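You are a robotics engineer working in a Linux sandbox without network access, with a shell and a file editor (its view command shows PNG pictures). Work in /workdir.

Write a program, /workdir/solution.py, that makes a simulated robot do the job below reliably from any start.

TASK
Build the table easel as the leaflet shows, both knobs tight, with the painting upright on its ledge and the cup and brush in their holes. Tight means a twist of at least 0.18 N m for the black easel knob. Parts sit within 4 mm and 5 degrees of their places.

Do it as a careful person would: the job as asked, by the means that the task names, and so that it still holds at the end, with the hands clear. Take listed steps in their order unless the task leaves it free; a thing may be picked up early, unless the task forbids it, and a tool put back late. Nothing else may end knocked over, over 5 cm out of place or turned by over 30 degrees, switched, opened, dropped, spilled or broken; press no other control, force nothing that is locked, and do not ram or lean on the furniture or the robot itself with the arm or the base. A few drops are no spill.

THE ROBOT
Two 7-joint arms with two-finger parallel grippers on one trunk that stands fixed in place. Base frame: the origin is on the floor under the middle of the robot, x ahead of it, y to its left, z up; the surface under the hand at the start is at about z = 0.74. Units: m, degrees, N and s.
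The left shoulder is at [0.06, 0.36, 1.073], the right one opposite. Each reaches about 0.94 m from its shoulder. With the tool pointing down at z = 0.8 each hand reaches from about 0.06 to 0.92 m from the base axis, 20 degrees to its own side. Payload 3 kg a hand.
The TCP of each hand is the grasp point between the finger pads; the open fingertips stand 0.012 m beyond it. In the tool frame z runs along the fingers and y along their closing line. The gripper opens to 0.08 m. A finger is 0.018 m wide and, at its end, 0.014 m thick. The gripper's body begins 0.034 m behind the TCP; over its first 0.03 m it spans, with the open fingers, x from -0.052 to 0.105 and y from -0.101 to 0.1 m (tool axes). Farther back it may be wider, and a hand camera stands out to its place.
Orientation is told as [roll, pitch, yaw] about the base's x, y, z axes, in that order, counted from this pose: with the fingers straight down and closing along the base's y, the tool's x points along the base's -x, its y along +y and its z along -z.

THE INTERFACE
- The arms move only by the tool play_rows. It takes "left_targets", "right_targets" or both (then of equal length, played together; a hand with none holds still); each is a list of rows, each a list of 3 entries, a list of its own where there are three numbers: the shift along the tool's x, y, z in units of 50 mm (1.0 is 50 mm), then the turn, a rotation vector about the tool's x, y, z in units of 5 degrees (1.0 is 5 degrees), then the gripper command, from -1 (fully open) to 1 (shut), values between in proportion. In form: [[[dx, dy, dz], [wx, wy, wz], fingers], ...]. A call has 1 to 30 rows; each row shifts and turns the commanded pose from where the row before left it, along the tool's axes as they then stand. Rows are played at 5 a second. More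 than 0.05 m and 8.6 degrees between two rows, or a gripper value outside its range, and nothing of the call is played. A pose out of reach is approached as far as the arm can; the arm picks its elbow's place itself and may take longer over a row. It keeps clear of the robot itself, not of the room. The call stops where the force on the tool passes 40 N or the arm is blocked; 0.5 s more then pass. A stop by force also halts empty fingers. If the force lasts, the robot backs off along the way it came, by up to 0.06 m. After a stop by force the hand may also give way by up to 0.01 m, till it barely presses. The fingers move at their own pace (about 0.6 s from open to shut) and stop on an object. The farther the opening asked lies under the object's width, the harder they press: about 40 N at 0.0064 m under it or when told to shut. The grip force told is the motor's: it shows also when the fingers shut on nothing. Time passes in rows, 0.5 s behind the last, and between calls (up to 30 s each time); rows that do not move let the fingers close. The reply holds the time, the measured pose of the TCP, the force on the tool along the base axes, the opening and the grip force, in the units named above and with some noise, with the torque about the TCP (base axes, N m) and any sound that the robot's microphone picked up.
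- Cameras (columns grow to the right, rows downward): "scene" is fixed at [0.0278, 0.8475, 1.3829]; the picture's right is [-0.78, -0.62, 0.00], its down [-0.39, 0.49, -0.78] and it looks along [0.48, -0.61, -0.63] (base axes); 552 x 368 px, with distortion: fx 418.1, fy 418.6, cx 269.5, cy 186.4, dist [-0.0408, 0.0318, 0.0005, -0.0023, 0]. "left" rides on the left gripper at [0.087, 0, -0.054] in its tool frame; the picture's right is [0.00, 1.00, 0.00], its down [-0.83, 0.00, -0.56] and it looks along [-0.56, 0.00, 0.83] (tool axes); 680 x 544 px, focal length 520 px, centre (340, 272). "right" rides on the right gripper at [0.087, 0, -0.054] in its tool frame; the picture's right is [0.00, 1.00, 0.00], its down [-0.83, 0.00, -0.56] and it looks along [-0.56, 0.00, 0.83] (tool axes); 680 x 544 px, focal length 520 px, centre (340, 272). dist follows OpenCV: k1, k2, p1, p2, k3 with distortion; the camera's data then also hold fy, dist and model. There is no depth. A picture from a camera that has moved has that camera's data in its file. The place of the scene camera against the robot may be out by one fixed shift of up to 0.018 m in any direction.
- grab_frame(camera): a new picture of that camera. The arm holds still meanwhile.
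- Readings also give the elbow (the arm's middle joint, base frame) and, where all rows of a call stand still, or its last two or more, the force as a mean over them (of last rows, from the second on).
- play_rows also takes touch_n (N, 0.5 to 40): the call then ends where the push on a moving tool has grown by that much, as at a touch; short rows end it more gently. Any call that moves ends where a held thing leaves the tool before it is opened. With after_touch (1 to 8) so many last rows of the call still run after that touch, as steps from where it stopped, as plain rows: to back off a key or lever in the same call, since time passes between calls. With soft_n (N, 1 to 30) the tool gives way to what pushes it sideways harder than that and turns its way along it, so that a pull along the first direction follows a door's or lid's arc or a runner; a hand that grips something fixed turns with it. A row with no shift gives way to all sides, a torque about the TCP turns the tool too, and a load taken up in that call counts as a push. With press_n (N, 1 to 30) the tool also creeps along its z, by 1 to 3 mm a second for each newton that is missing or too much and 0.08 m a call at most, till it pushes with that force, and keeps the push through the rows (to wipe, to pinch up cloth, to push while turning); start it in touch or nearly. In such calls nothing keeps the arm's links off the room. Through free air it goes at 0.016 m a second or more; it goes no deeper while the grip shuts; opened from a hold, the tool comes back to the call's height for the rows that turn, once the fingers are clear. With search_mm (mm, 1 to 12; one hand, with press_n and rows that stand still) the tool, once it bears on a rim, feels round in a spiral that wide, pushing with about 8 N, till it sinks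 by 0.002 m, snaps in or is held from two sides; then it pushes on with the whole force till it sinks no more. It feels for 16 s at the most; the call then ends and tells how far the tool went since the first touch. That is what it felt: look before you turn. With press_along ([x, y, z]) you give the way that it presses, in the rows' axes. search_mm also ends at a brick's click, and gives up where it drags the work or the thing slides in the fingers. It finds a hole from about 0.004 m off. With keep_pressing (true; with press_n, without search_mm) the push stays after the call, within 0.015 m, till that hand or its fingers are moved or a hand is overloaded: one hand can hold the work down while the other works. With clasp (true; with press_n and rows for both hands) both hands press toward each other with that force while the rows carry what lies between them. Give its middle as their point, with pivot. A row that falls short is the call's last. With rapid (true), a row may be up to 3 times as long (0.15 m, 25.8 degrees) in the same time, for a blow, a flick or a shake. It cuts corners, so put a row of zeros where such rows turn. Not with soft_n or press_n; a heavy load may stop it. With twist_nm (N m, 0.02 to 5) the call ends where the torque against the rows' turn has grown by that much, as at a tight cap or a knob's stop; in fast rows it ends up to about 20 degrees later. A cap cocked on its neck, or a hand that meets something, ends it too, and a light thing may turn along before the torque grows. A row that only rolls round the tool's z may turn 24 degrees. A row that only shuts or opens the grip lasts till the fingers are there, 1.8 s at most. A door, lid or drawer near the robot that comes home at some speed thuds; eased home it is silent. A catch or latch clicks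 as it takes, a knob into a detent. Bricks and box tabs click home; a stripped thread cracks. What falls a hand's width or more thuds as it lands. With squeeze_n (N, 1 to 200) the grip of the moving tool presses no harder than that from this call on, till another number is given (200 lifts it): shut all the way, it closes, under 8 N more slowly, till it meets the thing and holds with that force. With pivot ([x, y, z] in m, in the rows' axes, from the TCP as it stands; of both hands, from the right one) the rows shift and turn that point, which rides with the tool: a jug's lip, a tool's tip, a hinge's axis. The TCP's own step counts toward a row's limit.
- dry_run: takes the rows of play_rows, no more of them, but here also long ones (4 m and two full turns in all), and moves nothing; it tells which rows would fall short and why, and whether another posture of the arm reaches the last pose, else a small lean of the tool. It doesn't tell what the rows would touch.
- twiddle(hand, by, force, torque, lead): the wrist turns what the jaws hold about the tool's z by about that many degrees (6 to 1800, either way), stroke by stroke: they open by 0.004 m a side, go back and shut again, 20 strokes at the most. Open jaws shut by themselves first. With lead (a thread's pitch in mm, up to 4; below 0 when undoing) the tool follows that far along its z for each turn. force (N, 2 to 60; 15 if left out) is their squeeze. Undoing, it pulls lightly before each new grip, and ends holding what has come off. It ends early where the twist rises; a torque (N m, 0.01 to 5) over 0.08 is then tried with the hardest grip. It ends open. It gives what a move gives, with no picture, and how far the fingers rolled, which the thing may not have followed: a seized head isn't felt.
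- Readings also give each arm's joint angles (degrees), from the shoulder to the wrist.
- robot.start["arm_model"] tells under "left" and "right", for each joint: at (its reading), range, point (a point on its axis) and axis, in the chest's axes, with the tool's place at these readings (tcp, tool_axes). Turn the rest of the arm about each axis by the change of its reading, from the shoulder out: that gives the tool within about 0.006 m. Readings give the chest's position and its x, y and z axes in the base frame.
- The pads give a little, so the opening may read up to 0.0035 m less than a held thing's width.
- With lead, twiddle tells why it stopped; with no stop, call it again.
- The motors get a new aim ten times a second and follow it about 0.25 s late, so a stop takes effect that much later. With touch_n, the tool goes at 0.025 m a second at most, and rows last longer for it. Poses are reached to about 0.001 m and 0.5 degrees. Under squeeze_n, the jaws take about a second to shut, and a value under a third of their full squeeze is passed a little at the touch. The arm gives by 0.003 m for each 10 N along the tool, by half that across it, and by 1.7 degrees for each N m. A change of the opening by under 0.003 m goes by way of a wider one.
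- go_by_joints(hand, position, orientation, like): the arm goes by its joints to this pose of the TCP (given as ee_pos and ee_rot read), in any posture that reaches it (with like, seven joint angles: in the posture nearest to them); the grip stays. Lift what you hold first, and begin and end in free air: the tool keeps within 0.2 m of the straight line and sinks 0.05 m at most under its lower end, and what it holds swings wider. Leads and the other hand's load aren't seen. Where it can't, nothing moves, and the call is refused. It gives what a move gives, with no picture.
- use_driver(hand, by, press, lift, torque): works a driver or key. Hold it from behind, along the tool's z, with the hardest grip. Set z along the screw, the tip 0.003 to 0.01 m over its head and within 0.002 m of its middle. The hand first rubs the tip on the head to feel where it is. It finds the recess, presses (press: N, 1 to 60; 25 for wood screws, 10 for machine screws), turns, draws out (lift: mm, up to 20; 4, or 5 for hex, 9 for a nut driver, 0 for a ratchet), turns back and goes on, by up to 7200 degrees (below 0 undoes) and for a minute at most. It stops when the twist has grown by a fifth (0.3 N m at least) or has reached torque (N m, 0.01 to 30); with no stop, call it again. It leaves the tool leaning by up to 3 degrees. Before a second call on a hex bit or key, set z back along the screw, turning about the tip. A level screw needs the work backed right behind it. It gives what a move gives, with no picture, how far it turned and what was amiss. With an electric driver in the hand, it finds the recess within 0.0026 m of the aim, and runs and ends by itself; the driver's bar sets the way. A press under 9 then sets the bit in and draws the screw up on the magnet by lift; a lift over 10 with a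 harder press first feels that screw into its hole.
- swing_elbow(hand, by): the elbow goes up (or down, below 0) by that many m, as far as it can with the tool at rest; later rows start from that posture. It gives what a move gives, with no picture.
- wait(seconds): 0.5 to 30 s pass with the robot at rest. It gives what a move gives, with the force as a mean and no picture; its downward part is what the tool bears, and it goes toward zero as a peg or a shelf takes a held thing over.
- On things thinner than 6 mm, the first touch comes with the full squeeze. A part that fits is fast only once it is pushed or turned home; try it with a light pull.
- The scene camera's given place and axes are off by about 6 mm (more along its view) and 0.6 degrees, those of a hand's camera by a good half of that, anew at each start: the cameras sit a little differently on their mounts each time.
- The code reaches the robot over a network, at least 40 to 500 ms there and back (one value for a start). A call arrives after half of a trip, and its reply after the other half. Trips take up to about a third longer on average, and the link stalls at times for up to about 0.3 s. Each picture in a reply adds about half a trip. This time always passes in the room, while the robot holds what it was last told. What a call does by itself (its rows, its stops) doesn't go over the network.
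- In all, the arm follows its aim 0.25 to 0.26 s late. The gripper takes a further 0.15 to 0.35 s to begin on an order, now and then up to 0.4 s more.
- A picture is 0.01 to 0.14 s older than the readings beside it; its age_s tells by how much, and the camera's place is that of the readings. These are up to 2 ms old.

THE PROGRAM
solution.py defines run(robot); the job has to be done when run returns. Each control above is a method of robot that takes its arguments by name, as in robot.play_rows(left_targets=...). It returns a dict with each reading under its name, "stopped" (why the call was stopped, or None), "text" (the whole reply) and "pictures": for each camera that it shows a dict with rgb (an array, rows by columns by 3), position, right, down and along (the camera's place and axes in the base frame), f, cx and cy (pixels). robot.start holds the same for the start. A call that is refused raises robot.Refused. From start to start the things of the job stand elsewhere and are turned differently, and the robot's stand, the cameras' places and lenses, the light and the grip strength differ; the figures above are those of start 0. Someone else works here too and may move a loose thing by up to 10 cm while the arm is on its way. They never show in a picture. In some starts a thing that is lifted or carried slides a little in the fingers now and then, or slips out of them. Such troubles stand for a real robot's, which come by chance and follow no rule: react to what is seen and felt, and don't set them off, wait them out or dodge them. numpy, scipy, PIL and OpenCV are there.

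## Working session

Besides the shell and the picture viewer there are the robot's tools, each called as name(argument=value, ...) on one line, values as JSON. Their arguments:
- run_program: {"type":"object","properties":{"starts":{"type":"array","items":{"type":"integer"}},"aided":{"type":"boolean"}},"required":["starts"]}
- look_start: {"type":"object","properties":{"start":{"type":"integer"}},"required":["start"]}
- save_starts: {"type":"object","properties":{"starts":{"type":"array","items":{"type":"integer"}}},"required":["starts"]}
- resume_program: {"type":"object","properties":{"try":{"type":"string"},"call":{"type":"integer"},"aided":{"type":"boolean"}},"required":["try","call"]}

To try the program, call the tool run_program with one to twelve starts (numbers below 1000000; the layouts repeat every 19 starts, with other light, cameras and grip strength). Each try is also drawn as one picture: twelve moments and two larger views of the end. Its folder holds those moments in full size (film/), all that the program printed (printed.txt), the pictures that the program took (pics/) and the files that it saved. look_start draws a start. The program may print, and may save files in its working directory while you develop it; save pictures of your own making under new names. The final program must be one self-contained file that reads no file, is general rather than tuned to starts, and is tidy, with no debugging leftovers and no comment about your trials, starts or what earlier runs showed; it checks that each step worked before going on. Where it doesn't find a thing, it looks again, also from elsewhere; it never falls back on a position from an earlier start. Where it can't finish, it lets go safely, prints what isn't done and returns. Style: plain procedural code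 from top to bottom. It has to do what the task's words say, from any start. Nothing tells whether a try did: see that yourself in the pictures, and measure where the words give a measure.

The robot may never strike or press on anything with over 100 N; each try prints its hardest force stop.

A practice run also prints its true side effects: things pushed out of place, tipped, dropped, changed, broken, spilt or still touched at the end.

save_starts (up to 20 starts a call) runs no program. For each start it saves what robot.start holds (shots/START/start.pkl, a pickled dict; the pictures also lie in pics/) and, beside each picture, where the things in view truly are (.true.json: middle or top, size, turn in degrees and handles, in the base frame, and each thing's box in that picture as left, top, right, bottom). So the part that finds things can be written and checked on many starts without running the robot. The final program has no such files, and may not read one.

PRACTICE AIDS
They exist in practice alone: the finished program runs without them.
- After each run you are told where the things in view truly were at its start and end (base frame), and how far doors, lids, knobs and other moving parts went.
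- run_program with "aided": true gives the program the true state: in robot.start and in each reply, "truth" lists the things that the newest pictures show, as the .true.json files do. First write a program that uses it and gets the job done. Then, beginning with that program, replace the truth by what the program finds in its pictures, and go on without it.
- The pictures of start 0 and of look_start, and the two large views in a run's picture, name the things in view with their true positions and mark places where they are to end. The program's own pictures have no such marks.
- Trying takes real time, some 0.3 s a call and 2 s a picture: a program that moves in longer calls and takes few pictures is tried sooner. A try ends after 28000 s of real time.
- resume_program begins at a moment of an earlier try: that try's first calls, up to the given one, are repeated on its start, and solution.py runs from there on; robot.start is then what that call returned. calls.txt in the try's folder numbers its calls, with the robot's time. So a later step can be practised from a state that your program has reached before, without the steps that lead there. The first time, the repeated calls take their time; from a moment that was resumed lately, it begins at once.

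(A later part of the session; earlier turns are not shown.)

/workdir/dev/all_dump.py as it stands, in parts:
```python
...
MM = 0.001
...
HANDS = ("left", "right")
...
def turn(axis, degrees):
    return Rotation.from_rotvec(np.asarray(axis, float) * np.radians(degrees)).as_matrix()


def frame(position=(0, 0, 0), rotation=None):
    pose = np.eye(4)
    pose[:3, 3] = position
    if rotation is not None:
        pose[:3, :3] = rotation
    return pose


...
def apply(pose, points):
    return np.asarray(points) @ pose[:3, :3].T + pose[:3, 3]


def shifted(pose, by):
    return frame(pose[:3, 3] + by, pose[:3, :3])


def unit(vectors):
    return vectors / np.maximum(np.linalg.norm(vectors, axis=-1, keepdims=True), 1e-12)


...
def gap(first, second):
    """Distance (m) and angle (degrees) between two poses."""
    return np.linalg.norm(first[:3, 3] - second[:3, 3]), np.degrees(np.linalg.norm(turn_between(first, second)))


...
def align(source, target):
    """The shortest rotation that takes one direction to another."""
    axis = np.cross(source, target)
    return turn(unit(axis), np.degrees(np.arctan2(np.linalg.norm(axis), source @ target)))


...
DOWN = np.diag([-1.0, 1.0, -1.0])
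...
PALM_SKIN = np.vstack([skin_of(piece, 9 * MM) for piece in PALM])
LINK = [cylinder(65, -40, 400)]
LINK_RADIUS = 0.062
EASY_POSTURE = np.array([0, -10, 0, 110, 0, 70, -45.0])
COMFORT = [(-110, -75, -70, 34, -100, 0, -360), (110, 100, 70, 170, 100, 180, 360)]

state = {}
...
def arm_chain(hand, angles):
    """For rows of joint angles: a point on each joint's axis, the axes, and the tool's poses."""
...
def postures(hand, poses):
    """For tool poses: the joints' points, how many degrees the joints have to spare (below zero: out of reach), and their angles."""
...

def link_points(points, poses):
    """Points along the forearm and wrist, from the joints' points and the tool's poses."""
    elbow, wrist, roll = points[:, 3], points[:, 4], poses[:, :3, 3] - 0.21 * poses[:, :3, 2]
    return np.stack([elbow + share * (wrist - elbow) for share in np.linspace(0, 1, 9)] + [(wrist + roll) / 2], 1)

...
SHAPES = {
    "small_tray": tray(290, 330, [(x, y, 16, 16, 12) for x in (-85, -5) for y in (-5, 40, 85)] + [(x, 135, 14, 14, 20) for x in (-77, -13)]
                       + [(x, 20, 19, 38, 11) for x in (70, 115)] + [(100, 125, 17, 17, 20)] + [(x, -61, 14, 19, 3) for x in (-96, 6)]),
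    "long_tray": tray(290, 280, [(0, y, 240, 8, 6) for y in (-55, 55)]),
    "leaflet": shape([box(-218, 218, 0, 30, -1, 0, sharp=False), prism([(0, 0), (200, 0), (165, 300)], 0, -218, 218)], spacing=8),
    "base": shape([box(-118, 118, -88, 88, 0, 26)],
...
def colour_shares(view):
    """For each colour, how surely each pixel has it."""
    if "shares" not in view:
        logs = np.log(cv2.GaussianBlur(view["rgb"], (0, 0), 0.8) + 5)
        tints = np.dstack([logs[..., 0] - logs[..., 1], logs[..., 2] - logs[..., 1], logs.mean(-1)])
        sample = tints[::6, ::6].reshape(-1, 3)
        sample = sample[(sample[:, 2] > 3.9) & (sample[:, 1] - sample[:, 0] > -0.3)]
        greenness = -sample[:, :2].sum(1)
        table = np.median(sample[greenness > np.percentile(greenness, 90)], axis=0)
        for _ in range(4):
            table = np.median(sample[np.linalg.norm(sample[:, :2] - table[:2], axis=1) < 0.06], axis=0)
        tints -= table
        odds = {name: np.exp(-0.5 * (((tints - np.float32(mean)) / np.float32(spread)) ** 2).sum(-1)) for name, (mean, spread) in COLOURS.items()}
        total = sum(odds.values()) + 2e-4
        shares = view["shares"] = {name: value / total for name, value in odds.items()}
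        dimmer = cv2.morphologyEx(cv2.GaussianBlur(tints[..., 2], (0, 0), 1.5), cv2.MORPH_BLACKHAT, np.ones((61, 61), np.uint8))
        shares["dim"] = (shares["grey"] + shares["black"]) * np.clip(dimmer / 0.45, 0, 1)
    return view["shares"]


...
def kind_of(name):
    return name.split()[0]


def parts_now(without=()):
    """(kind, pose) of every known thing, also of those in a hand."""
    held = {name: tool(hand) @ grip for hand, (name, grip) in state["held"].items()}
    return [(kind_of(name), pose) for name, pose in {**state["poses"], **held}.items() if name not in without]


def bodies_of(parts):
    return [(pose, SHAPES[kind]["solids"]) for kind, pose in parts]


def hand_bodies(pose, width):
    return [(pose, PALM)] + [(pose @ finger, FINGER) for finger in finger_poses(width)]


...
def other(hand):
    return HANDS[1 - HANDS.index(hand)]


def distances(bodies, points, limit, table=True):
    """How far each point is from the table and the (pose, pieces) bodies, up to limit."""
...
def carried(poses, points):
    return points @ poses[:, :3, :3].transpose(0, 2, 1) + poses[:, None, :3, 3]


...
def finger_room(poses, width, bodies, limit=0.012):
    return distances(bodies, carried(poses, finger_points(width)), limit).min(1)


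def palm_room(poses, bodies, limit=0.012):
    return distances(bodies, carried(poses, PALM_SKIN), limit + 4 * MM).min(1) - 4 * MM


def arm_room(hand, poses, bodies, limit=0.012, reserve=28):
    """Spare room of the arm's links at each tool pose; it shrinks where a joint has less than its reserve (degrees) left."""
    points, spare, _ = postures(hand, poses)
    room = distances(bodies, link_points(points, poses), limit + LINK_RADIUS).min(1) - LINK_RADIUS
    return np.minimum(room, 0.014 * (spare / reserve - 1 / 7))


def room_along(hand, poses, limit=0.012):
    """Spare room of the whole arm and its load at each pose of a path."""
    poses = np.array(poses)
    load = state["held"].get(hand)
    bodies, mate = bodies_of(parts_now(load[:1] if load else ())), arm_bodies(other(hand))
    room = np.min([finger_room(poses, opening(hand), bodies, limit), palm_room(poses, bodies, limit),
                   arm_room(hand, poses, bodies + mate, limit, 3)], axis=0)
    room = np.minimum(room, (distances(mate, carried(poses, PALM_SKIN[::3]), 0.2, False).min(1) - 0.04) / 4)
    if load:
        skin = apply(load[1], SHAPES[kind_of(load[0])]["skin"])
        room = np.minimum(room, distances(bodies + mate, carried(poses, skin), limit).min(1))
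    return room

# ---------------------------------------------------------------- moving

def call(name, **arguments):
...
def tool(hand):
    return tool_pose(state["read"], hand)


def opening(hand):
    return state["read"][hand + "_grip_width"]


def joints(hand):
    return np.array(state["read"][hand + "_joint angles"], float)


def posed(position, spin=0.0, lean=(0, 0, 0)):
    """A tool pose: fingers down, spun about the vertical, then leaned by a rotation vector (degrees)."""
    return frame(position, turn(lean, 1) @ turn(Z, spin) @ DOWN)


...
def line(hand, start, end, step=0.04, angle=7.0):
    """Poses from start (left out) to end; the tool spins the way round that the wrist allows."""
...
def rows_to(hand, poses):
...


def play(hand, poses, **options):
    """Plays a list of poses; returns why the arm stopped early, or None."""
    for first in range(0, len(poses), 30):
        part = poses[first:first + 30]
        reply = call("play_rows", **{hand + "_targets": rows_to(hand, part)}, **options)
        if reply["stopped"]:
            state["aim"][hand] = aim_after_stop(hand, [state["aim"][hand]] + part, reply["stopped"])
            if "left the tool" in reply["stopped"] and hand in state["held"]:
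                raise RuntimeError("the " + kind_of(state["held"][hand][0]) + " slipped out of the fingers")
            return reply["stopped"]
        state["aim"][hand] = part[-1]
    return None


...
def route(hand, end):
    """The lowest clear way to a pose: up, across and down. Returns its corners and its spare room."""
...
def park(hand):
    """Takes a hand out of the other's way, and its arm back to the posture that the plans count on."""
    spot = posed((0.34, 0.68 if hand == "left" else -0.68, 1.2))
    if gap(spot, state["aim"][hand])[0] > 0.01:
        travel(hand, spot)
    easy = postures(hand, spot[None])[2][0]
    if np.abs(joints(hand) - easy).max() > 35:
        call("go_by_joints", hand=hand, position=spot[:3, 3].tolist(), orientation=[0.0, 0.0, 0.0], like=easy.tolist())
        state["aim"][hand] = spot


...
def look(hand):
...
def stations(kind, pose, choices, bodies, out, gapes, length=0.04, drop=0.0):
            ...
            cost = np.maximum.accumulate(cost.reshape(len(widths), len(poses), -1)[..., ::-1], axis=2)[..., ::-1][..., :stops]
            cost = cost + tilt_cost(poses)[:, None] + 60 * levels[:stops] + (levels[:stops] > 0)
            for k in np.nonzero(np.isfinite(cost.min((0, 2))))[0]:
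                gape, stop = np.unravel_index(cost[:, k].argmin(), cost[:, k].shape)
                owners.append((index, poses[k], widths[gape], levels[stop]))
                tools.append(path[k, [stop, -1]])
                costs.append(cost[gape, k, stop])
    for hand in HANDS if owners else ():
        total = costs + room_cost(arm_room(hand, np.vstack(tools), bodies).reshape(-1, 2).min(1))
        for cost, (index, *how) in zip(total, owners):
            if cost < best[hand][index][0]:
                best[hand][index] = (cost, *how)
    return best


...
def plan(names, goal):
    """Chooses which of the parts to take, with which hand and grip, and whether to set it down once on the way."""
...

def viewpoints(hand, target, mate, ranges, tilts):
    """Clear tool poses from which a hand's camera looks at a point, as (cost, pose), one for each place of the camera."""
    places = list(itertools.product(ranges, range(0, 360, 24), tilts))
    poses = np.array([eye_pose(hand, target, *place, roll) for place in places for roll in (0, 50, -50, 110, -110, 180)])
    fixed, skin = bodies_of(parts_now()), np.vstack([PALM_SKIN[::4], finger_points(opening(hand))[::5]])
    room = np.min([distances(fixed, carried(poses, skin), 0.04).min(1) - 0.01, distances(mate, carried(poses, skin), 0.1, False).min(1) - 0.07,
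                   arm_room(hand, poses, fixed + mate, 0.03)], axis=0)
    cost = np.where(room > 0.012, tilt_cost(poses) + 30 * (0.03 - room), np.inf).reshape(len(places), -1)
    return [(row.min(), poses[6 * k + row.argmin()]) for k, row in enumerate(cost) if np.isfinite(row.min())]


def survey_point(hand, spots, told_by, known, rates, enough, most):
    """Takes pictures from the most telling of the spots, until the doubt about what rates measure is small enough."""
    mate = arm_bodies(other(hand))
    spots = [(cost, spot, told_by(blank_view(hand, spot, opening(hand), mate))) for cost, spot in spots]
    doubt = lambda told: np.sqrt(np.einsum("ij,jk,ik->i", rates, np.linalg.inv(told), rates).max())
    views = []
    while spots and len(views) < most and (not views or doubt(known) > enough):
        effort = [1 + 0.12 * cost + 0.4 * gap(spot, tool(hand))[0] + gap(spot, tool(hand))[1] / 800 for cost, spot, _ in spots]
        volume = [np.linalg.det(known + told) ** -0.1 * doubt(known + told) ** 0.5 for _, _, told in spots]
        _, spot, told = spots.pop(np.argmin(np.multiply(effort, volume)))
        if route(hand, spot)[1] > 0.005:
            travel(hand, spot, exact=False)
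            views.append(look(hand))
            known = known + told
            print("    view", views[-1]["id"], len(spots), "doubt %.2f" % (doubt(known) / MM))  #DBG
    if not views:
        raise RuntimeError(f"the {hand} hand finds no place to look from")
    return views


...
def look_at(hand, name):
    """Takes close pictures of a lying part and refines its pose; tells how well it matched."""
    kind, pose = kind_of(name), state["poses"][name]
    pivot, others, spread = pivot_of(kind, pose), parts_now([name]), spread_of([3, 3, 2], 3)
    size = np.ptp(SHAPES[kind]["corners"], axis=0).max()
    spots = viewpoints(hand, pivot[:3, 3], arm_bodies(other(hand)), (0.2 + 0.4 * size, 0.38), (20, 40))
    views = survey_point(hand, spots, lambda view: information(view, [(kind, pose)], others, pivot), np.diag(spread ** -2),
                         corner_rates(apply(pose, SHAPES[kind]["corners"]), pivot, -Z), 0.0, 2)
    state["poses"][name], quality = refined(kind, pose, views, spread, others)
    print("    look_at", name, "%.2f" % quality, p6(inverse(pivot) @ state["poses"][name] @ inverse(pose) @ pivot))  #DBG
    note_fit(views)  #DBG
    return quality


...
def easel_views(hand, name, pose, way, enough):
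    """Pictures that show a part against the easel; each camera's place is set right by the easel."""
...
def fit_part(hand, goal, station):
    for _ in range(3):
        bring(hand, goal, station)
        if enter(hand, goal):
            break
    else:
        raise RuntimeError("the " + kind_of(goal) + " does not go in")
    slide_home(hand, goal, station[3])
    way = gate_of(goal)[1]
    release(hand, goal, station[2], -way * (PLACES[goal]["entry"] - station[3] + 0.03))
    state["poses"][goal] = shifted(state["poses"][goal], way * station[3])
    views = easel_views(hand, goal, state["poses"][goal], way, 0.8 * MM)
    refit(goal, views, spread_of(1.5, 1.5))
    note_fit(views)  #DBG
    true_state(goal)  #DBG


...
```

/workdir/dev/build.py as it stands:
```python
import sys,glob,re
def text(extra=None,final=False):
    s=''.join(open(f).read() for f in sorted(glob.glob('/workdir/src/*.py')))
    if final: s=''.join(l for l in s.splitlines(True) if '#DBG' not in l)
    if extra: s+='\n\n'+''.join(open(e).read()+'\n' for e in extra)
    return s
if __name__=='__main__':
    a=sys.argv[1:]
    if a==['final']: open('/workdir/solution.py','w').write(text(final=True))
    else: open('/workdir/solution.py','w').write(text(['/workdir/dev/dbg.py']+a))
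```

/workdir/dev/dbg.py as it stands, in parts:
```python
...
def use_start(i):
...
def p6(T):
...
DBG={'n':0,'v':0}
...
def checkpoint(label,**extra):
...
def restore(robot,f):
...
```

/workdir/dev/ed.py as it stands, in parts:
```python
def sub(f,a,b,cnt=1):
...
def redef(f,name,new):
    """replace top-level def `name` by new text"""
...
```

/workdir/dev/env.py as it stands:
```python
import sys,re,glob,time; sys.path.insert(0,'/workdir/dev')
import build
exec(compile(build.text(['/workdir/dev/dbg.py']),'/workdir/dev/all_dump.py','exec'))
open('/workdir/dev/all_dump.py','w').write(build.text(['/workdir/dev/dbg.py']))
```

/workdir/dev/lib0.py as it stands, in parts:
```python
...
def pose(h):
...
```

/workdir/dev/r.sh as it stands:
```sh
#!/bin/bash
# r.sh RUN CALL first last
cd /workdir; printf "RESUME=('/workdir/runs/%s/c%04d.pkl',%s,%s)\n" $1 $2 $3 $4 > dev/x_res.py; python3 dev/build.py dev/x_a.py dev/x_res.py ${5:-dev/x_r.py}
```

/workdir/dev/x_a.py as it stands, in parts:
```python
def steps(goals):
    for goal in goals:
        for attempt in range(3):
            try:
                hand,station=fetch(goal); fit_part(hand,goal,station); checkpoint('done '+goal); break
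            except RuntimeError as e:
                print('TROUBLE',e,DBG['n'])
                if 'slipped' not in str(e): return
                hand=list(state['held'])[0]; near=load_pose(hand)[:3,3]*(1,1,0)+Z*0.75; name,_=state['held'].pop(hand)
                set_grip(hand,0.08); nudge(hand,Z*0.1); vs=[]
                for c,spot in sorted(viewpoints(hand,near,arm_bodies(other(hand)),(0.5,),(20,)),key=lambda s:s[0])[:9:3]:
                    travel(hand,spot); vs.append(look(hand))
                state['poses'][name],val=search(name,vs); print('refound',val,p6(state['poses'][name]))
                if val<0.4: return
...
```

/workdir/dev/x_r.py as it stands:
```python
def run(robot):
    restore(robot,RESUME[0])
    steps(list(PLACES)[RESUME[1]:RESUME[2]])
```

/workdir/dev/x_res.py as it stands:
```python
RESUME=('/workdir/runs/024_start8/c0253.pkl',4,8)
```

View /workdir/dev/a.png

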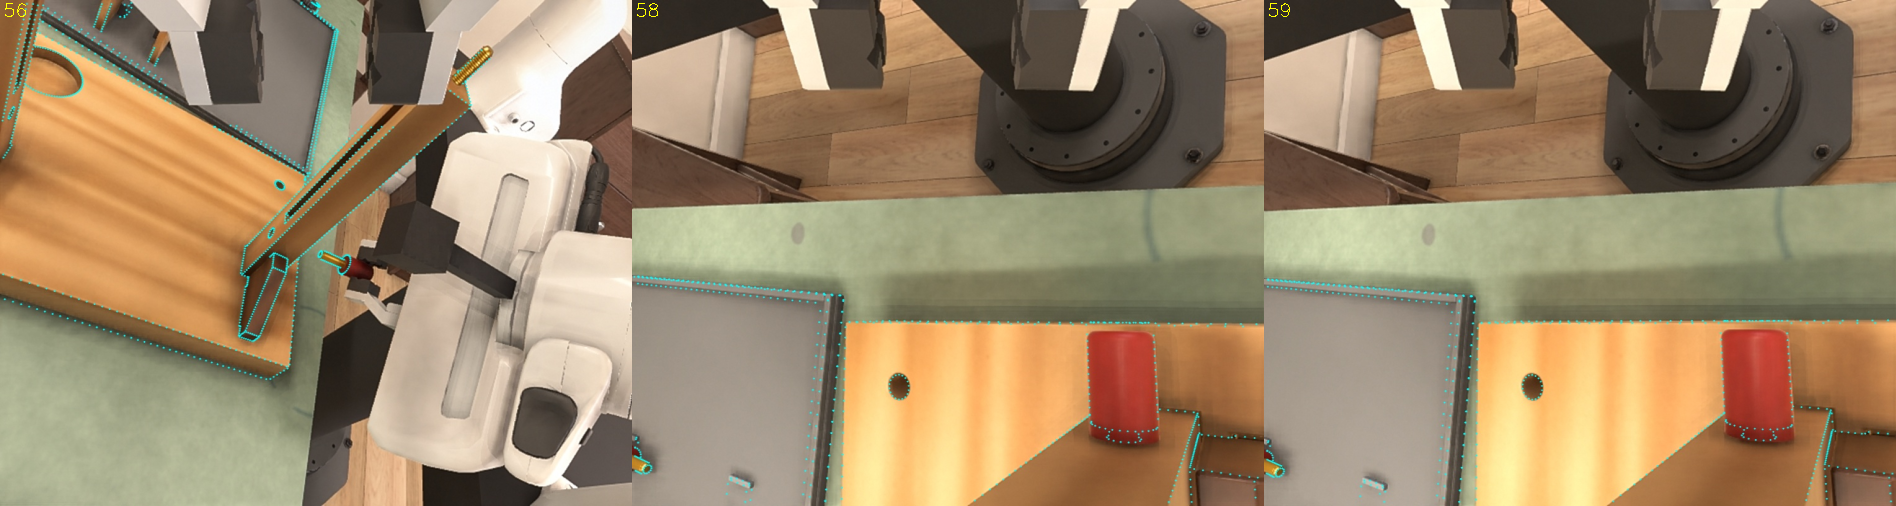

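```bash
cd /workdir/dev && grep -A1 "^28[4-9] " ../runs/025_start8/log.txt | cut -c1-220; grep -n "reach\|^## 2[89]" ../runs/025_start8/texts.txt | tail -18 | cut -c1-420; grep -h "out of reach" ../runs/02[0-4]*/texts.txt | cut -c1-250
```

```text
284 play_rows {'right_targets': 12, 'touch_n': 4} -> stopped in row 12 (right hand): the force on the tool changed by as much as was asked; the commanded pose now lies on the row's line, as far along as the tool got
    right [375.8 222.2 809.6] [32.9, 23.2, -160.7] F[-0.5, 0.8, -0.7] T[0.02, 0.02, 0.0] w12.9 g34 q[57.6, 50.4, 16.8, 84.9, -52.8, 73.2, -93.4]
285 play_rows {'right_targets': 1} -> None
    right [375.8 222.2 809.5] [32.9, 23.2, -160.7] F[0.1, -0.2, 0.5] T[0.01, 0.01, -0.01] w25.8 g0 q[57.6, 50.4, 16.8, 84.9, -52.8, 73.2, -93.3]
286 play_rows {'right_targets': 6} -> None
    right [326.  217.7 810.5] [32.9, 23.3, -160.7] F[-0.2, -0.6, 0.8] T[0.0, 0.02, -0.02] w25.8 g0 q[59.6, 47.5, 18.4, 90.2, -51.9, 73.7, -88.9]
287 play_rows {'right_targets': 21} -> None
    right [315.3 194.3 842. ] [32.8, 23.3, -160.7] F[-0.4, 0.1, 0.3] T[0.02, 0.03, -0.02] w25.8 g0 q[57.9, 40.3, 19.8, 98.1, -50.8, 73.3, -88.3]
288 grab_frame {'camera': 'right'} -> None
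289 play_rows {'right_targets': 30} -> None
    right [315.2 194.2 841.8] [32.9, 23.2, -160.7] F[-0.6, 0.7, 0.8] T[0.01, -0.02, 0.03] w25.8 g0 q[58.0, 40.3, 19.8, 98.0, -50.7, 73.4, -88.3]
476:## 281
497:## 282
518:## 283
539:## 284
561:## 285
584:## 286
605:## 287
623:right hand out of reach, approached as far as the arm can: row 2 (row 2: the arm would meet the other arm; short by 0.037 m and 0.0 degrees)
627:## 288
629:## 289
647:right hand out of reach, approached as far as the arm can: row 1 (row 1: the arm would meet the other arm; short by 0.03 m and 0.0 degrees)
651:## 290
669:right hand out of reach, approached as far as the arm can: row 1 (row 1: the arm would meet the other arm; short by 0.001 m and 6.0 degrees)
673:## 291
675:## 292
693:right hand out of reach, approached as far as the arm can: row 1 (row 1: the arm would meet the other arm; short by 0.04 m and 0.0 degrees)
697:## 293
715:right hand out of reach, approached as far as the arm can: row 5 (row 5: the arm is stretched; short by 0.009 m and 2.0 degrees)
right hand out of reach, approached as far as the arm can: row 1 (row 1: the arm would meet the other arm; short by 0.028 m and 0.0 degrees)
right hand out of reach, approached as far as the arm can: row 1 (row 1: the arm would meet the other arm; short by 0.016 m and 4.0 degrees)
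```

```bash
cd /workdir/dev && export OMP_NUM_THREADS=1 && cat > t_x.py <<'EOF'
from env import *
import ast
def reads(run):
    out={}
    for t in open('../runs/%s/texts.txt'%run).read().split('## ')[1:]:
        r={}
        for l in t.split('\n')[1:]:
            k,_,v=l.partition(': ')
            try: r[k]=ast.literal_eval(v)
            except: r[k]=v
        out[int(t.split('\n')[0])]=r
    return out
def skel(h):
    p,_,T=arm_chain(h,joints(h)[None]); p=p[0]; T=T[0]
    fl=T[:3,3]-0.105*T[:3,2]; j7=T[:3,3]-0.21*T[:3,2]
    return {'col':(p[0]-0.33*Z,p[0]),'up':(p[0],p[2]),'elb':(p[2],p[3]),'fore':(p[3],p[4]),'wr':(p[4],j7),'l7':(j7,fl),'hand':(fl,T[:3,3]),'palm':(fl+0.04*T[:3,2]+0.08*T[:3,1],fl+0.04*T[:3,2]-0.08*T[:3,1]),'cam':(fl,apply(T,[0.09,0,-0.06]))}
def dist(a,b):
    t=np.linspace(0,1,30)[:,None]; A=a[0]+t*(a[1]-a[0]); B=b[0]+t*(b[1]-b[0]); return np.linalg.norm(A[:,None]-B,axis=2).min()
for run,i,ns in(('017_start5',5,[54]),('018_start8',8,[81]),('025_start8',8,[286,287]),('024_start8',8,[293,294]),('020_start8',8,[152])):
    use_start(i); R=reads(run)
    for n in ns:
        state['read'].update(R[n]); L,Rr=skel('left'),skel('right')
        print(run,n,[ '%s-%s %.3f'%(a,b,d) for d,a,b in sorted((dist(L[a],Rr[b]),a,b) for a in L for b in Rr)[:7]], Rr['wr'][0].round(2))
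EOF
python3 t_x.py
```

```text
017_start5 54 ['hand-palm 0.143', 'hand-hand 0.155', 'palm-palm 0.179', 'palm-hand 0.183', 'palm-cam 0.185', 'palm-l7 0.185', 'hand-cam 0.186'] [0.26 0.22 1.07]
018_start8 81 ['hand-hand 0.172', 'hand-palm 0.174', 'palm-palm 0.194', 'palm-hand 0.200', 'up-l7 0.200', 'up-wr 0.200', 'col-l7 0.204'] [0.15 0.1  1.15]
025_start8 286 ['col-l7 0.173', 'col-wr 0.173', 'up-l7 0.200', 'up-wr 0.200', 'col-fore 0.219', 'up-fore 0.227', 'col-palm 0.233'] [0.23 0.23 1.01]
025_start8 287 ['col-l7 0.173', 'col-wr 0.173', 'up-l7 0.186', 'up-wr 0.186', 'col-fore 0.227', 'up-fore 0.228', 'col-palm 0.229'] [0.22 0.2  1.05]
024_start8 293 ['hand-cam 0.147', 'palm-cam 0.167', 'col-l7 0.188', 'col-wr 0.188', 'up-l7 0.200', 'up-wr 0.200', 'cam-cam 0.223'] [0.26 0.24 1.04]
024_start8 294 ['hand-cam 0.140', 'palm-cam 0.161', 'col-l7 0.193', 'col-wr 0.193', 'up-l7 0.206', 'up-wr 0.206', 'hand-palm 0.215'] [0.26 0.24 1.04]
020_start8 152 ['col-cam 0.200', 'palm-l7 0.228', 'palm-wr 0.228', 'hand-l7 0.240', 'hand-wr 0.240', 'up-cam 0.273', 'cam-l7 0.281'] [0.34 0.26 1.03]
```

```bash
cd /workdir/dev && cat > x_b.py <<'EOF'
def run(robot):
    restore(robot,RESUME[0]); import time
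    park('left'); park('right')
    hand='right'
    for end in [posed((0.5,0.0,1.0)),posed((0.34,0.62,1.2)),posed((0.25,0.3,1.1)),posed((0.9,0.3,1.0),60),posed((0.1,-0.1,1.0),60)]:
        poses=line(hand,state['aim'][hand],end); poses=poses[::-1][::2][::-1]
        t=time.time(); r=robot.dry_run(right_targets=rows_to(hand,poses)); print(len(poses),time.time()-t,{k:v for k,v in r.items() if k!='pictures'})
EOF
./r.sh 024_start8 253 4 8 dev/x_b.py
```

```text
(no output)
```

resume_program(try="024_start8", call=253)

```text
start 8: the program ran to its end; ended at 628 s after 9 calls; force stops 0; side effects: none; picture: runs/026_start8/film.png
truly, at the start (base frame, m): easel base middle [0.489, 0.207, 0.753], turned 5.0 degrees; easel upright middle [0.526, 0.648, 0.762], turned 5.0 degrees; easel brace middle [0.555, -0.13, 0.77], turned -90.0 degrees; red ledge peg middle [0.474, 0.026, 0.753], turned 0.0 degrees; easel upright middle [0.524, 0.596, 0.762], turned 5.0 degrees; easel brace middle [0.555, -0.175, 0.77], turned -90.0 degrees; red ledge peg middle [0.474, -0.056, 0.753], turned -180.0 degrees; easel ledge middle [0.447, 0.512, 0.769], turned 168.0 degrees; easel slat middle [0.53, -0.015, 0.765], turned -90.0 degrees; easel slat middle [0.575, -0.015, 0.765], turned -90.0 degrees; easel slat middle [0.62, -0.015, 0.765], turned -90.0 degrees; easel top rail middle [0.512, 0.428, 0.758], turned -3.0 degrees; flower painting middle [0.67, -0.015, 0.821], turned -90.0 degrees; teal dipper middle [0.537, -0.261, 0.757], turned 37.0 degrees; purple brush middle [0.66, -0.16, 0.823], turned -90.0 degrees; black easel knob middle [0.418, -0.216, 0.75], turned -127.0 degrees
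truly, at the end (base frame, m): easel base middle [0.489, 0.207, 0.753], turned 5.0 degrees; easel upright middle [0.572, 0.237, 0.854], turned -175.0 degrees; easel brace middle [0.4, 0.257, 0.776], turned 5.0 degrees; red ledge peg middle [0.474, 0.026, 0.753], turned 0.0 degrees; easel upright middle [0.402, 0.221, 0.854], turned 5.0 degrees; easel brace middle [0.569, 0.272, 0.776], turned 5.0 degrees; red ledge peg middle [0.474, -0.056, 0.753], turned -180.0 degrees; easel ledge middle [0.447, 0.512, 0.769], turned 168.0 degrees; easel slat middle [0.53, -0.015, 0.765], turned -90.0 degrees; easel slat middle [0.575, -0.015, 0.765], turned -90.0 degrees; easel slat middle [0.62, -0.015, 0.765], turned -90.0 degrees; easel top rail middle [0.512, 0.428, 0.758], turned -3.0 degrees; flower painting middle [0.67, -0.015, 0.821], turned -90.0 degrees; teal dipper middle [0.537, -0.261, 0.757], turned 37.0 degrees; purple brush middle [0.66, -0.16, 0.823], turned -90.0 degrees; black easel knob middle [0.418, -0.216, 0.75], turned -126.0 degrees
10 0.1590406894683838 {'stopped': None, 'text': 'every row is in reach', 'every row is in reach': ''}
17 0.8289105892181396 {'stopped': None, 'text': 'right hand would fall short: row 14, 15, 16, 17 (row 14: the arm is stretched; short by 0.075 m and 0.0 degrees; no clear posture reaches the last pose from here)', 'right hand would fall short': 'row 14, 15, 16, 17 (row 14: the arm is stretched; short by 0.075 m and 0.0 degrees; no clear posture reaches the last pose from here)'}
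13 0.17734837532043457 {'stopped': None, 'text': 'every row is in reach', 'every row is in reach': ''}
15 0.7808825969696045 {'stopped': None, 'text': 'right hand would fall short: row 11, 12, 13, 14, 15 (row 11: the arm is stretched; short by 0.007 m and 0.0 degrees; no clear posture reaches the last pose from here)', 'right hand would fall short': 'row 11, 12, 13, 14, 15 (row 11: the arm is stretched; short by 0.007 m and 0.0 degrees; no clear posture reaches the last pose from here)'}
9 0.6030683517456055 {'stopped': None, 'text': "right hand would fall short: row 7, 8, 9 (row 7: the arm would meet the robot's body; short by 0.077 m and 7.0 degrees; another posture of the arm reaches the last pose)", 'right hand would fall short': "row 7, 8, 9 (row 7: the arm would meet the robot's body; short by 0.077 m and 7.0 degrees; another posture of the arm reaches the last pose)"}
```

```bash
cd /workdir/dev && python3 - <<'EOF'
from ed import *
redef('15','link_points','''
def spine_points(points, poses):
    """Points along the arm from its shoulder to the TCP, from the joints' points and the tool's poses."""
    knots = [points[:, 0], points[:, 3], points[:, 4], poses[:, :3, 3] - 0.21 * poses[:, :3, 2], poses[:, :3, 3]]
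    runs = [a + share * (b - a) for a, b, count in zip(knots, knots[1:], (5, 9, 2, 4)) for share in np.arange(count) / count]
    return np.stack(runs + knots[-1:], 1)


def parked(hand):
    return frame((0.34, 0.68 if hand == "left" else -0.68, 1.2), DOWN)
''')
sub('15','LINK_RADIUS = 0.062\n','LINK_RADIUS = 0.062\nARM_SPACING = 0.18\n')
redef('35','arm_bodies','''
def arm_bodies(hand):
    points = arm_chain(hand, joints(hand)[None])[0][0]
    links = [(frame(points[a], align(Z, unit(points[b] - points[a]))), LINK) for a, b in ((1, 3), (3, 4))]
    return links + hand_bodies(tool(hand), opening(hand))


def spine_now(hand):
    return spine_points(arm_chain(hand, joints(hand)[None])[0], tool(hand)[None])[0]


def spine_parked(hand):
    return spine_points(postures(hand, parked(hand)[None])[0], parked(hand)[None])[0]
''')
redef('35','arm_room','''
def arm_room(hand, poses, bodies, mate, limit=0.012, reserve=28):
    """Spare room of the arm's links at each tool pose, from bodies and from the other arm's spine.

    It shrinks where a joint has less than its reserve (degrees) left.
    """
    points, spare, _ = postures(hand, poses)
    spine = spine_points(points, poses)
    room = distances(bodies, spine[:, 5:17], limit + LINK_RADIUS).min(1) - LINK_RADIUS
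    apart = np.linalg.norm(spine[:, 5:, None] - mate, axis=-1).min((1, 2))
    return np.min([room, 0.014 * (spare / reserve - 1 / 7), (apart - ARM_SPACING) / 3], axis=0)
''')
redef('35','room_along','''
def room_along(hand, poses, limit=0.012):
    """Spare room of the whole arm and its load at each pose of a path."""
    poses = np.array(poses)
    load = state["held"].get(hand)
    bodies = bodies_of(parts_now(load[:1] if load else ()))
    mate = arm_bodies(other(hand))
    room = np.min([finger_room(poses, opening(hand), bodies, limit), palm_room(poses, bodies, limit),
                   distances(mate, carried(poses, PALM_SKIN[::3]), limit + 0.02, False).min(1) - 0.02,
                   arm_room(hand, poses, bodies, spine_now(other(hand)), limit, 3)], axis=0)
    if load:
        skin = apply(load[1], SHAPES[kind_of(load[0])]["skin"])
        room = np.minimum(room, distances(bodies + mate, carried(poses, skin), limit).min(1))
    return room
''')
sub('60','arm_room(hand, np.vstack(tools), bodies)','arm_room(hand, np.vstack(tools), bodies, spine_parked(other(hand)))')
redef('40','route','''
def routes(hand, end):
    """Clear ways to a pose, each a list of poses: up, across and down; the low and roomy ones first."""
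    start = state["aim"][hand]
    lowest, pinch = max(start[2, 3], end[2, 3]), min(0, room_along(hand, [start])[0] - MM)
    narrow = []
    for rise, pull in itertools.product([0, 0.03, 0.07, 0.12, 0.18, 0.25, 0.33], [0, 0.1, -0.1]):
        above = [shifted(pose, Z * (lowest + rise - pose[2, 3])) for pose in (start, end)]
        tucked = [shifted(pose, pull * unit(state["arm"][hand]["point"][0] - pose[:3, 3]) * (1, 1, 0)) for pose in above]
        for corners in [[above[0], above[1], end]] if pull == 0 else [[above[0], *tucked, above[1], end], [*tucked, end]]:
            legs = [(a, b) for a, b in zip([start] + corners, corners) if max(gap(a, b)) > 1e-5] or [(start, end)]
            poses = np.array([pose for a, b in legs for pose in line(hand, a, b, 0.02, 8)])
            from_ends = np.min([np.linalg.norm(poses[:, :3, 3] - pose[:3, 3], axis=1) for pose in (start, end)], axis=0)
            room = room_along(hand, poses) - pinch * (from_ends < 0.05)
            room = (room + np.where(room > 0, 0.01 * np.clip(1 - from_ends / 0.15, 0, 1), 0)).min()
            way = [pose for a, b in legs for pose in line(hand, a, b)]
            if room > 0.01:
                yield way
            elif room > 0:
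                narrow.append((room, way))
    yield from (way for _, way in sorted(narrow, key=lambda option: -option[0]))


def in_reach(hand, poses):
    some = poses[::-len(poses) // 30][::-1]
    reply = state["robot"].dry_run(**{hand + "_targets": rows_to(hand, some)})
    note_dry(hand, reply)  #DBG
    return "fall short" not in reply["text"]


def go(hand, end):
    """Goes to a pose by a clear way that the arm can follow; tells whether there was one."""
    for way in itertools.islice(routes(hand, end), 6):
        if in_reach(hand, way):
            stopped = play(hand, way)
            if stopped:
                raise RuntimeError(f"the {hand} hand was stopped on its way")
            return True
    return False
''')
redef('40','travel','''
def travel(hand, end):
    if not go(hand, end):
        checkpoint("no way", hand=hand, end=end)  #DBG
        raise RuntimeError(f"no clear way for the {hand} hand")
''')
sub('40','spot = posed((0.34, 0.68 if hand == "left" else -0.68, 1.2))','spot = parked(hand)')
sub('40','''        state["aim"][hand] = part[-1]
''','''        if "out of reach" in reply["text"] and (gap(tool(hand), part[-1])[0] > 0.005 or gap(tool(hand), part[-1])[1] > 2):
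            state["aim"][hand] = tool(hand)
            raise RuntimeError(f"the {hand} arm fell short")
        state["aim"][hand] = part[-1]
''')
sub('70','def viewpoints(hand, target, mate, ranges, tilts):','def viewpoints(hand, target, ranges, tilts):')
sub('70','''distances(mate, carried(poses, skin), 0.1, False).min(1) - 0.07,
                   arm_room(hand, poses, fixed + mate, 0.03)], axis=0)''','''arm_room(hand, poses, fixed, spine_now(other(hand)), 0.03),
                   distances(arm_bodies(other(hand)), carried(poses, skin), 0.08, False).min(1) - 0.05], axis=0)''')
sub('70','''        if route(hand, spot)[1] > 0.005:
            travel(hand, spot, exact=False)
''','''        if go(hand, spot):
''')
sub('70',', arm_bodies(other(hand)), (0',', (0',0)
sub('90',', arm_bodies(other(hand)), (0',', (0',0)
sub('90','''        for _ in range(4):
            _, spot = max(spots, key=lambda spot: min(gap(spot[1], pose)[1] for pose in seen) - 25 * spot[0])
            travel(hand, spot)
            seen.append(spot)
            views.append(look(hand))
''','''        while spots and len(seen) < 8:
            _, spot = spots.pop(np.argmax([min(gap(spot, pose)[1] for pose in seen) - 25 * cost for cost, spot in spots]))
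            if go(hand, spot):
                seen.append(spot)
                views.append(look(hand))
''')
sub('/workdir/dev/x_a.py','near,arm_bodies(other(hand)),','near,')
EOF
cat >> dbg.py <<'EOF'
def note_dry(hand,reply):
    DBG['n']+=1
    with open('log.txt','a') as f: f.write('%d dry %s %s\n'%(DBG['n'],hand,reply['text']))
    if 'short' in reply['text']: print('    DRY',DBG['n'],reply['text'][:170])
EOF
cat ../runs/026_start8/calls.txt | tail -12 | cut -c1-120; ./r.sh 024_start8 253 4 8
```

```text
251 605.9 s grab_frame
252 609.8 s play_rows
253 610.0 s grab_frame
254 617.0 s play_rows
255 619.3 s go_by_joints
256 626.1 s play_rows
257 627.2 s play_rows
258 627.5 s dry_run
259 627.7 s dry_run
260 627.9 s dry_run
261 628.1 s dry_run
262 628.4 s dry_run
```

resume_program(try="024_start8", call=253, aided=true)

```text
start 8: the program ran to its end; ended at 756 s after 120 calls; force stops 0; side effects: none; picture: runs/027_start8/film.png
truly, at the start (base frame, m): easel base middle [0.489, 0.207, 0.753], turned 5.0 degrees; easel upright middle [0.526, 0.648, 0.762], turned 5.0 degrees; easel brace middle [0.555, -0.13, 0.77], turned -90.0 degrees; red ledge peg middle [0.474, 0.026, 0.753], turned 0.0 degrees; easel upright middle [0.524, 0.596, 0.762], turned 5.0 degrees; easel brace middle [0.555, -0.175, 0.77], turned -90.0 degrees; red ledge peg middle [0.474, -0.056, 0.753], turned -180.0 degrees; easel ledge middle [0.447, 0.512, 0.769], turned 168.0 degrees; easel slat middle [0.53, -0.015, 0.765], turned -90.0 degrees; easel slat middle [0.575, -0.015, 0.765], turned -90.0 degrees; easel slat middle [0.62, -0.015, 0.765], turned -90.0 degrees; easel top rail middle [0.512, 0.428, 0.758], turned -3.0 degrees; flower painting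 middle [0.67, -0.015, 0.821], turned -90.0 degrees; teal dipper middle [0.537, -0.261, 0.757], turned 37.0 degrees; purple brush middle [0.66, -0.16, 0.823], turned -90.0 degrees; black easel knob middle [0.418, -0.216, 0.75], turned -127.0 degrees
truly, at the end (base frame, m): easel base middle [0.489, 0.207, 0.753], turned 5.0 degrees; easel upright middle [0.572, 0.237, 0.854], turned -175.0 degrees; easel brace middle [0.4, 0.257, 0.776], turned 5.0 degrees; red ledge peg middle [0.391, 0.22, 0.802], turned 99.0 degrees; easel upright middle [0.403, 0.221, 0.854], turned 5.0 degrees; easel brace middle [0.569, 0.272, 0.776], turned 5.0 degrees; red ledge peg middle [0.474, -0.056, 0.753], turned -180.0 degrees; easel ledge middle [0.447, 0.512, 0.769], turned 168.0 degrees; easel slat middle [0.53, -0.015, 0.765], turned -90.0 degrees; easel slat middle [0.575, -0.015, 0.765], turned -90.0 degrees; easel slat middle [0.62, -0.015, 0.765], turned -90.0 degrees; easel top rail middle [0.512, 0.428, 0.758], turned -3.0 degrees; flower painting middle [0.67, -0.015, 0.821], turned -90.0 degrees; small parts board middle [0.535, -0.06, 0.754], turned -90.0 degrees; long parts board middle [0.517, 0.536, 0.746], turned -93.0 degrees
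hort by 0.033 m and 0.0 degrees; another posture of the arm reaches the last pose)
    DRY 361 right hand would fall short: row 2, 3, 4 (row 2: the arm would meet the other arm; short by 0.025 m and 0.0 degrees; another posture of the arm reaches the last pose)
    DRY 362 right hand would fall short: row 2, 3, 4 (row 2: the arm would meet the other arm; short by 0.032 m and 0.0 degrees; another posture of the arm reaches the last pose)
    DRY 363 right hand would fall short: row 1, 2, 3 (row 1: the arm would meet the other arm; short by 0.02 m and 0.0 degrees; another posture of the arm reaches the last pose)
    DRY 364 right hand would fall short: row 2, 3, 4, 5, 6, 7, 8, 9, 10, 11, 12, 13, 14, 15, 16, 17, 18 (row 2: the arm would meet the other arm; short by 0.069 m and 0.0 degrees; an
    DRY 365 right hand would fall short: row 2, 3, 4, 5 (row 2: the arm would meet the other arm; short by 0.023 m and 0.0 degrees; another posture of the arm reaches the last pose)
    DRY 366 right hand would fall short: row 2, 3, 4, 5 (row 2: the arm would meet the other arm; short by 0.035 m and 0.0 degrees; another posture of the arm reaches the last pose)
    DRY 367 right hand would fall short: row 2, 3, 4, 5 (row 2: the arm would meet the other arm; short by 0.023 m and 0.0 degrees; another posture of the arm reaches the last pose)
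    DRY 368 right hand would fall short: row 2, 3, 4, 5 (row 2: the arm would meet the other arm; short by 0.035 m and 0.0 degrees; another posture of the arm reaches the last pose)
    DRY 369 right hand would fall short: row 2, 3, 4, 5, 6 (row 2: the arm would meet the other arm; short by 0.033 m and 0.0 degrees; another posture of the arm reaches the last pos
    DRY 370 right hand would fall short: row 2, 3, 4, 5, 6 (row 2: the arm would meet the other arm; short by 0.027 m and 0.0 degrees; another posture of the arm reaches the last pos
    DRY 371 right hand would fall short: row 2, 3, 4, 5, 6, 7 (row 2: the arm would meet the other arm; short by 0.056 m and 0.0 degrees; another posture of the arm reaches the last 
    DRY 372 right hand would fall short: row 2, 3, 4, 5, 6, 7, 8, 9 (row 2: the arm would meet the other arm; short by 0.069 m and 0.0 degrees; another posture of the arm reaches the
    DRY 373 right hand would fall short: row 2, 3, 4, 5, 6, 7 (row 2: the arm would meet the other arm; short by 0.059 m and 0.0 degrees; another posture of the arm reaches the last 
TROUBLE the right hand finds no place to look from 373
```

```bash
cd /workdir/dev && grep -v DRY ../runs/027_start8/printed.txt | cut -c1-200 | head -20; export OMP_NUM_THREADS=1 && cat > t_x.py <<'EOF'
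from env import *
restore(None,'../runs/024_start8/c0253.pkl')
for goal in ('peg left','peg right'):
    r=plan(['peg 1','peg 2'],goal); print(goal,r[0],r[1],r[2])
    for k,g in enumerate(DBG['choices']):
        print(k,p6(g['tool']),*['%s: end %.1f start %.1f %.1f |'%(h,DBG['ends'][h][k][0],DBG['starts']['peg 1'][h][k][0],DBG['starts']['peg 2'][h][k][0]) for h in HANDS])
EOF
python3 t_x.py
```

```text
    view 53 54 doubt 0.65
    view 54 53 doubt 0.40
    look_at peg 1 0.82 [-1.12 -0.14  1.19 -0.    0.65 -0.55]
  plan 3.3 peg 1 right [  9.9   0.  -18.7   0.  -62.    0. ]  drop 0
    pick peg 1 width 12.5 [ 0.2   0.04  0.32 -0.06 -0.09 -0.06] dz -0.6 3.0
    view 55 44 doubt 1.89
    view 56 43 doubt 0.44
    view 57 42 doubt 0.42
    anchor 55 0.87 0.94 [ 1.47 -0.78  0.14] [ 0.32  0.54  0.48 -0.15  0.11 -0.17]
    anchor 56 0.87 0.85 [ 1.47 -0.78  0.14] [-0.59  0.24 -0.67 -0.33 -0.26  0.01]
    anchor 57 0.87 0.97 [ 1.47 -0.78  0.14] [-0.27  0.82 -0.85 -0.07 -0.02 -0.22]
    refit upright left 0.91 [-0.57  0.12  0.22  0.01  0.09  0.05]
    load peg 1 0.96 [-1.39  1.77 -0.35 -0.22  0.38  0.3 ] [0.28 0.37 0.22 0.95 0.66 0.9 ]
    hop [0. 0.] tool [-126.25   28.02   70.46  147.33  -23.04   15.18] load [-110.03   21.53   62.61  -90.2    60.51  -89.71] F [ 0.42  0.16 -0.5 ] T [ 0.02 -0.01  0.  ] w12.4  []
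    slide tool [-115.42   28.92   69.87  147.23  -23.04   15.18] load [-99.2   22.41  62.03 -90.16  60.42 -89.7 ] F [-0.68  0.26  0.2 ] T [ 0.01 -0.01 -0.  ] w12.4  []
    home tool [-110.54   29.57   71.07  147.33  -22.94   15.18] load [-94.33  23.08  63.19 -90.4   60.48 -89.88] F [-1.01 -0.11  0.1 ] T [-0.01  0.04 -0.02] w12.4 by as much as was asked; the c []
TROUBLE the right hand finds no place to look from 373
peg left 4.379021175246658 peg 1 right
0 [  8.7   0.  -12.    0.  -90.    0. ] left: end inf start inf 0.5 | right: end inf start 0.6 inf |
1 [  8.7   0.  -12.  180.   90.    0. ] left: end inf start 0.8 inf | right: end inf start inf 1.0 |
2 [  9.6   0.  -14.2   0.  -80.    0. ] left: end inf start inf 1.3 | right: end inf start 1.4 inf |
3 [  9.6   0.  -14.2   0.   80.  180. ] left: end inf start 3.0 inf | right: end inf start inf 3.2 |
4 [ 10.    0.  -16.6   0.  -70.    0. ] left: end 2.7 start inf 2.4 | right: end 1.3 start 2.7 inf |
5 [ 10.    0.  -16.6   0.   70.  180. ] left: end 2.4 start inf inf | right: end 1.5 start inf inf |
6 [  9.9   0.  -18.7   0.  -62.    0. ] left: end 2.3 start 5.6 2.8 | right: end 0.6 start 3.6 3.9 |
7 [  9.9   0.  -18.7   0.   62.  180. ] left: end 2.2 start inf 5.5 | right: end 0.8 start inf 3.9 |
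8 [  9.5   0.  -20.8   0.  -54.    0. ] left: end 2.8 start inf 3.8 | right: end 1.0 start inf 5.5 |
9 [  9.5   0.  -20.8   0.   54.  180. ] left: end 4.0 start inf inf | right: end 1.1 start inf inf |
10 [  8.9   0.  -23.1   0.  -45.    0. ] left: end inf start inf 4.4 | right: end 1.1 start inf inf |
11 [  8.9   0.  -23.1   0.   45.  180. ] left: end inf start inf inf | right: end 1.4 start inf inf |
peg right 3.880599423532902 peg 2 left
0 [  8.7   0.  -12.    0.  -90.    0. ] left: end inf start inf 0.5 | right: end inf start 0.6 inf |
1 [  8.7   0.  -12.  180.   90.    0. ] left: end inf start 0.8 inf | right: end inf start inf 1.0 |
2 [  9.6   0.  -14.2   0.  -80.    0. ] left: end inf start inf 1.3 | right: end inf start 1.4 inf |
3 [  9.6   0.  -14.2   0.   80.  180. ] left: end inf start 3.0 inf | right: end inf start inf 3.2 |
4 [ 10.    0.  -16.6   0.  -70.    0. ] left: end 1.2 start inf 2.4 | right: end inf start 2.7 inf |
5 [ 10.    0.  -16.6   0.   70.  180. ] left: end 1.9 start inf inf | right: end inf start inf inf |
6 [  9.9   0.  -18.7   0.  -62.    0. ] left: end 0.6 start 5.6 2.8 | right: end inf start 3.6 3.9 |
7 [  9.9   0.  -18.7   0.   62.  180. ] left: end 1.1 start inf 5.5 | right: end inf start inf 3.9 |
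8 [  9.5   0.  -20.8   0.  -54.    0. ] left: end 0.8 start inf 3.8 | right: end inf start inf 5.5 |
9 [  9.5   0.  -20.8   0.   54.  180. ] left: end 1.0 start inf inf | right: end inf start inf inf |
10 [  8.9   0.  -23.1   0.  -45.    0. ] left: end 1.0 start inf 4.4 | right: end inf start inf inf |
11 [  8.9   0.  -23.1   0.   45.  180. ] left: end 0.8 start inf inf | right: end inf start inf inf |
```

```bash
cd /workdir/dev && python3 - <<'EOF'
from ed import *
sub('15','ARM_SPACING = 0.18\n','ARM_SPACING = np.r_[0.205, 0.195, [0.18] * 19]\n')
sub('35','''    apart = np.linalg.norm(spine[:, 5:, None] - mate, axis=-1).min((1, 2))
''','''    apart = (np.linalg.norm(spine[:, 5:, None] - mate, axis=-1) - ARM_SPACING).min((1, 2))
''')
sub('35','(apart - ARM_SPACING) / 3','apart / 3')
redef('40','routes','''
def routes(hand, end):
    """Clear ways to a pose, each a list of poses: up, across and down, with a step aside at either end if need be."""
    start = state["aim"][hand]
    lowest, pinch = max(start[2, 3], end[2, 3]), min(0, room_along(hand, [start])[0] - MM)
    asides = [0.09 * turn(Z, angle)[0] + 0.01 * Z for angle in (90, -90, 0, 180, 45, -45, 135, -135)]
    narrow = []
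    for first, last in [(0, 0)] + [pair for aside in asides for pair in ((aside, 0), (0, aside))]:
        feet, best = [shifted(start, first), shifted(end, last)], (0, None)
        for rise in (0, 0.03, 0.07, 0.12, 0.18, 0.25, 0.33):
            corners = [start, feet[0], *[shifted(foot, Z * max(0, lowest + rise - foot[2, 3])) for foot in feet], feet[1], end]
            legs = [(a, b) for a, b in zip(corners, corners[1:]) if max(gap(a, b)) > 1e-5] or [(start, end)]
            poses = np.array([pose for a, b in legs for pose in line(hand, a, b, 0.02, 8)])
            from_ends = np.min([np.linalg.norm(poses[:, :3, 3] - pose[:3, 3], axis=1) for pose in (start, end)], axis=0)
            room = room_along(hand, poses) - pinch * (from_ends < 0.05)
            room = (room + np.where(room > 0, 0.01 * np.clip(1 - from_ends / 0.15, 0, 1), 0)).min()
            if room > best[0]:
                best = room, [pose for a, b in legs for pose in line(hand, a, b)]
            if room > 0.01:
                yield best[1]
                break
        else:
            narrow += [best] * (best[0] > 0)
    yield from (way for _, way in sorted(narrow, key=lambda option: -option[0]))
''')
sub('40','for way in itertools.islice(routes(hand, end), 6):','for way in itertools.islice(routes(hand, end), tries):')
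sub('40','def go(hand, end):','def go(hand, end, tries=3):')
sub('40','if not go(hand, end):','if not go(hand, end, 17):')
sub('70','''    views = []
    while spots and len(views) < most and''','''    views, fewest = [], max(0, len(spots) - 12)
    while len(spots) > fewest and len(views) < most and''')
sub('80','''    views = easel_views(hand, goal,''','''    travel(hand, shifted(state["aim"][hand], Z * (state["table"] + 0.3 - tool(hand)[2, 3]))) if 0 else 0
    views = easel_views(hand, goal,''')
sub('80','''    travel(hand, shifted(state["aim"][hand], Z * (state["table"] + 0.3 - tool(hand)[2, 3]))) if 0 else 0
''','')
EOF
./r.sh 024_start8 253 4 8
```

```text
(no output)
```

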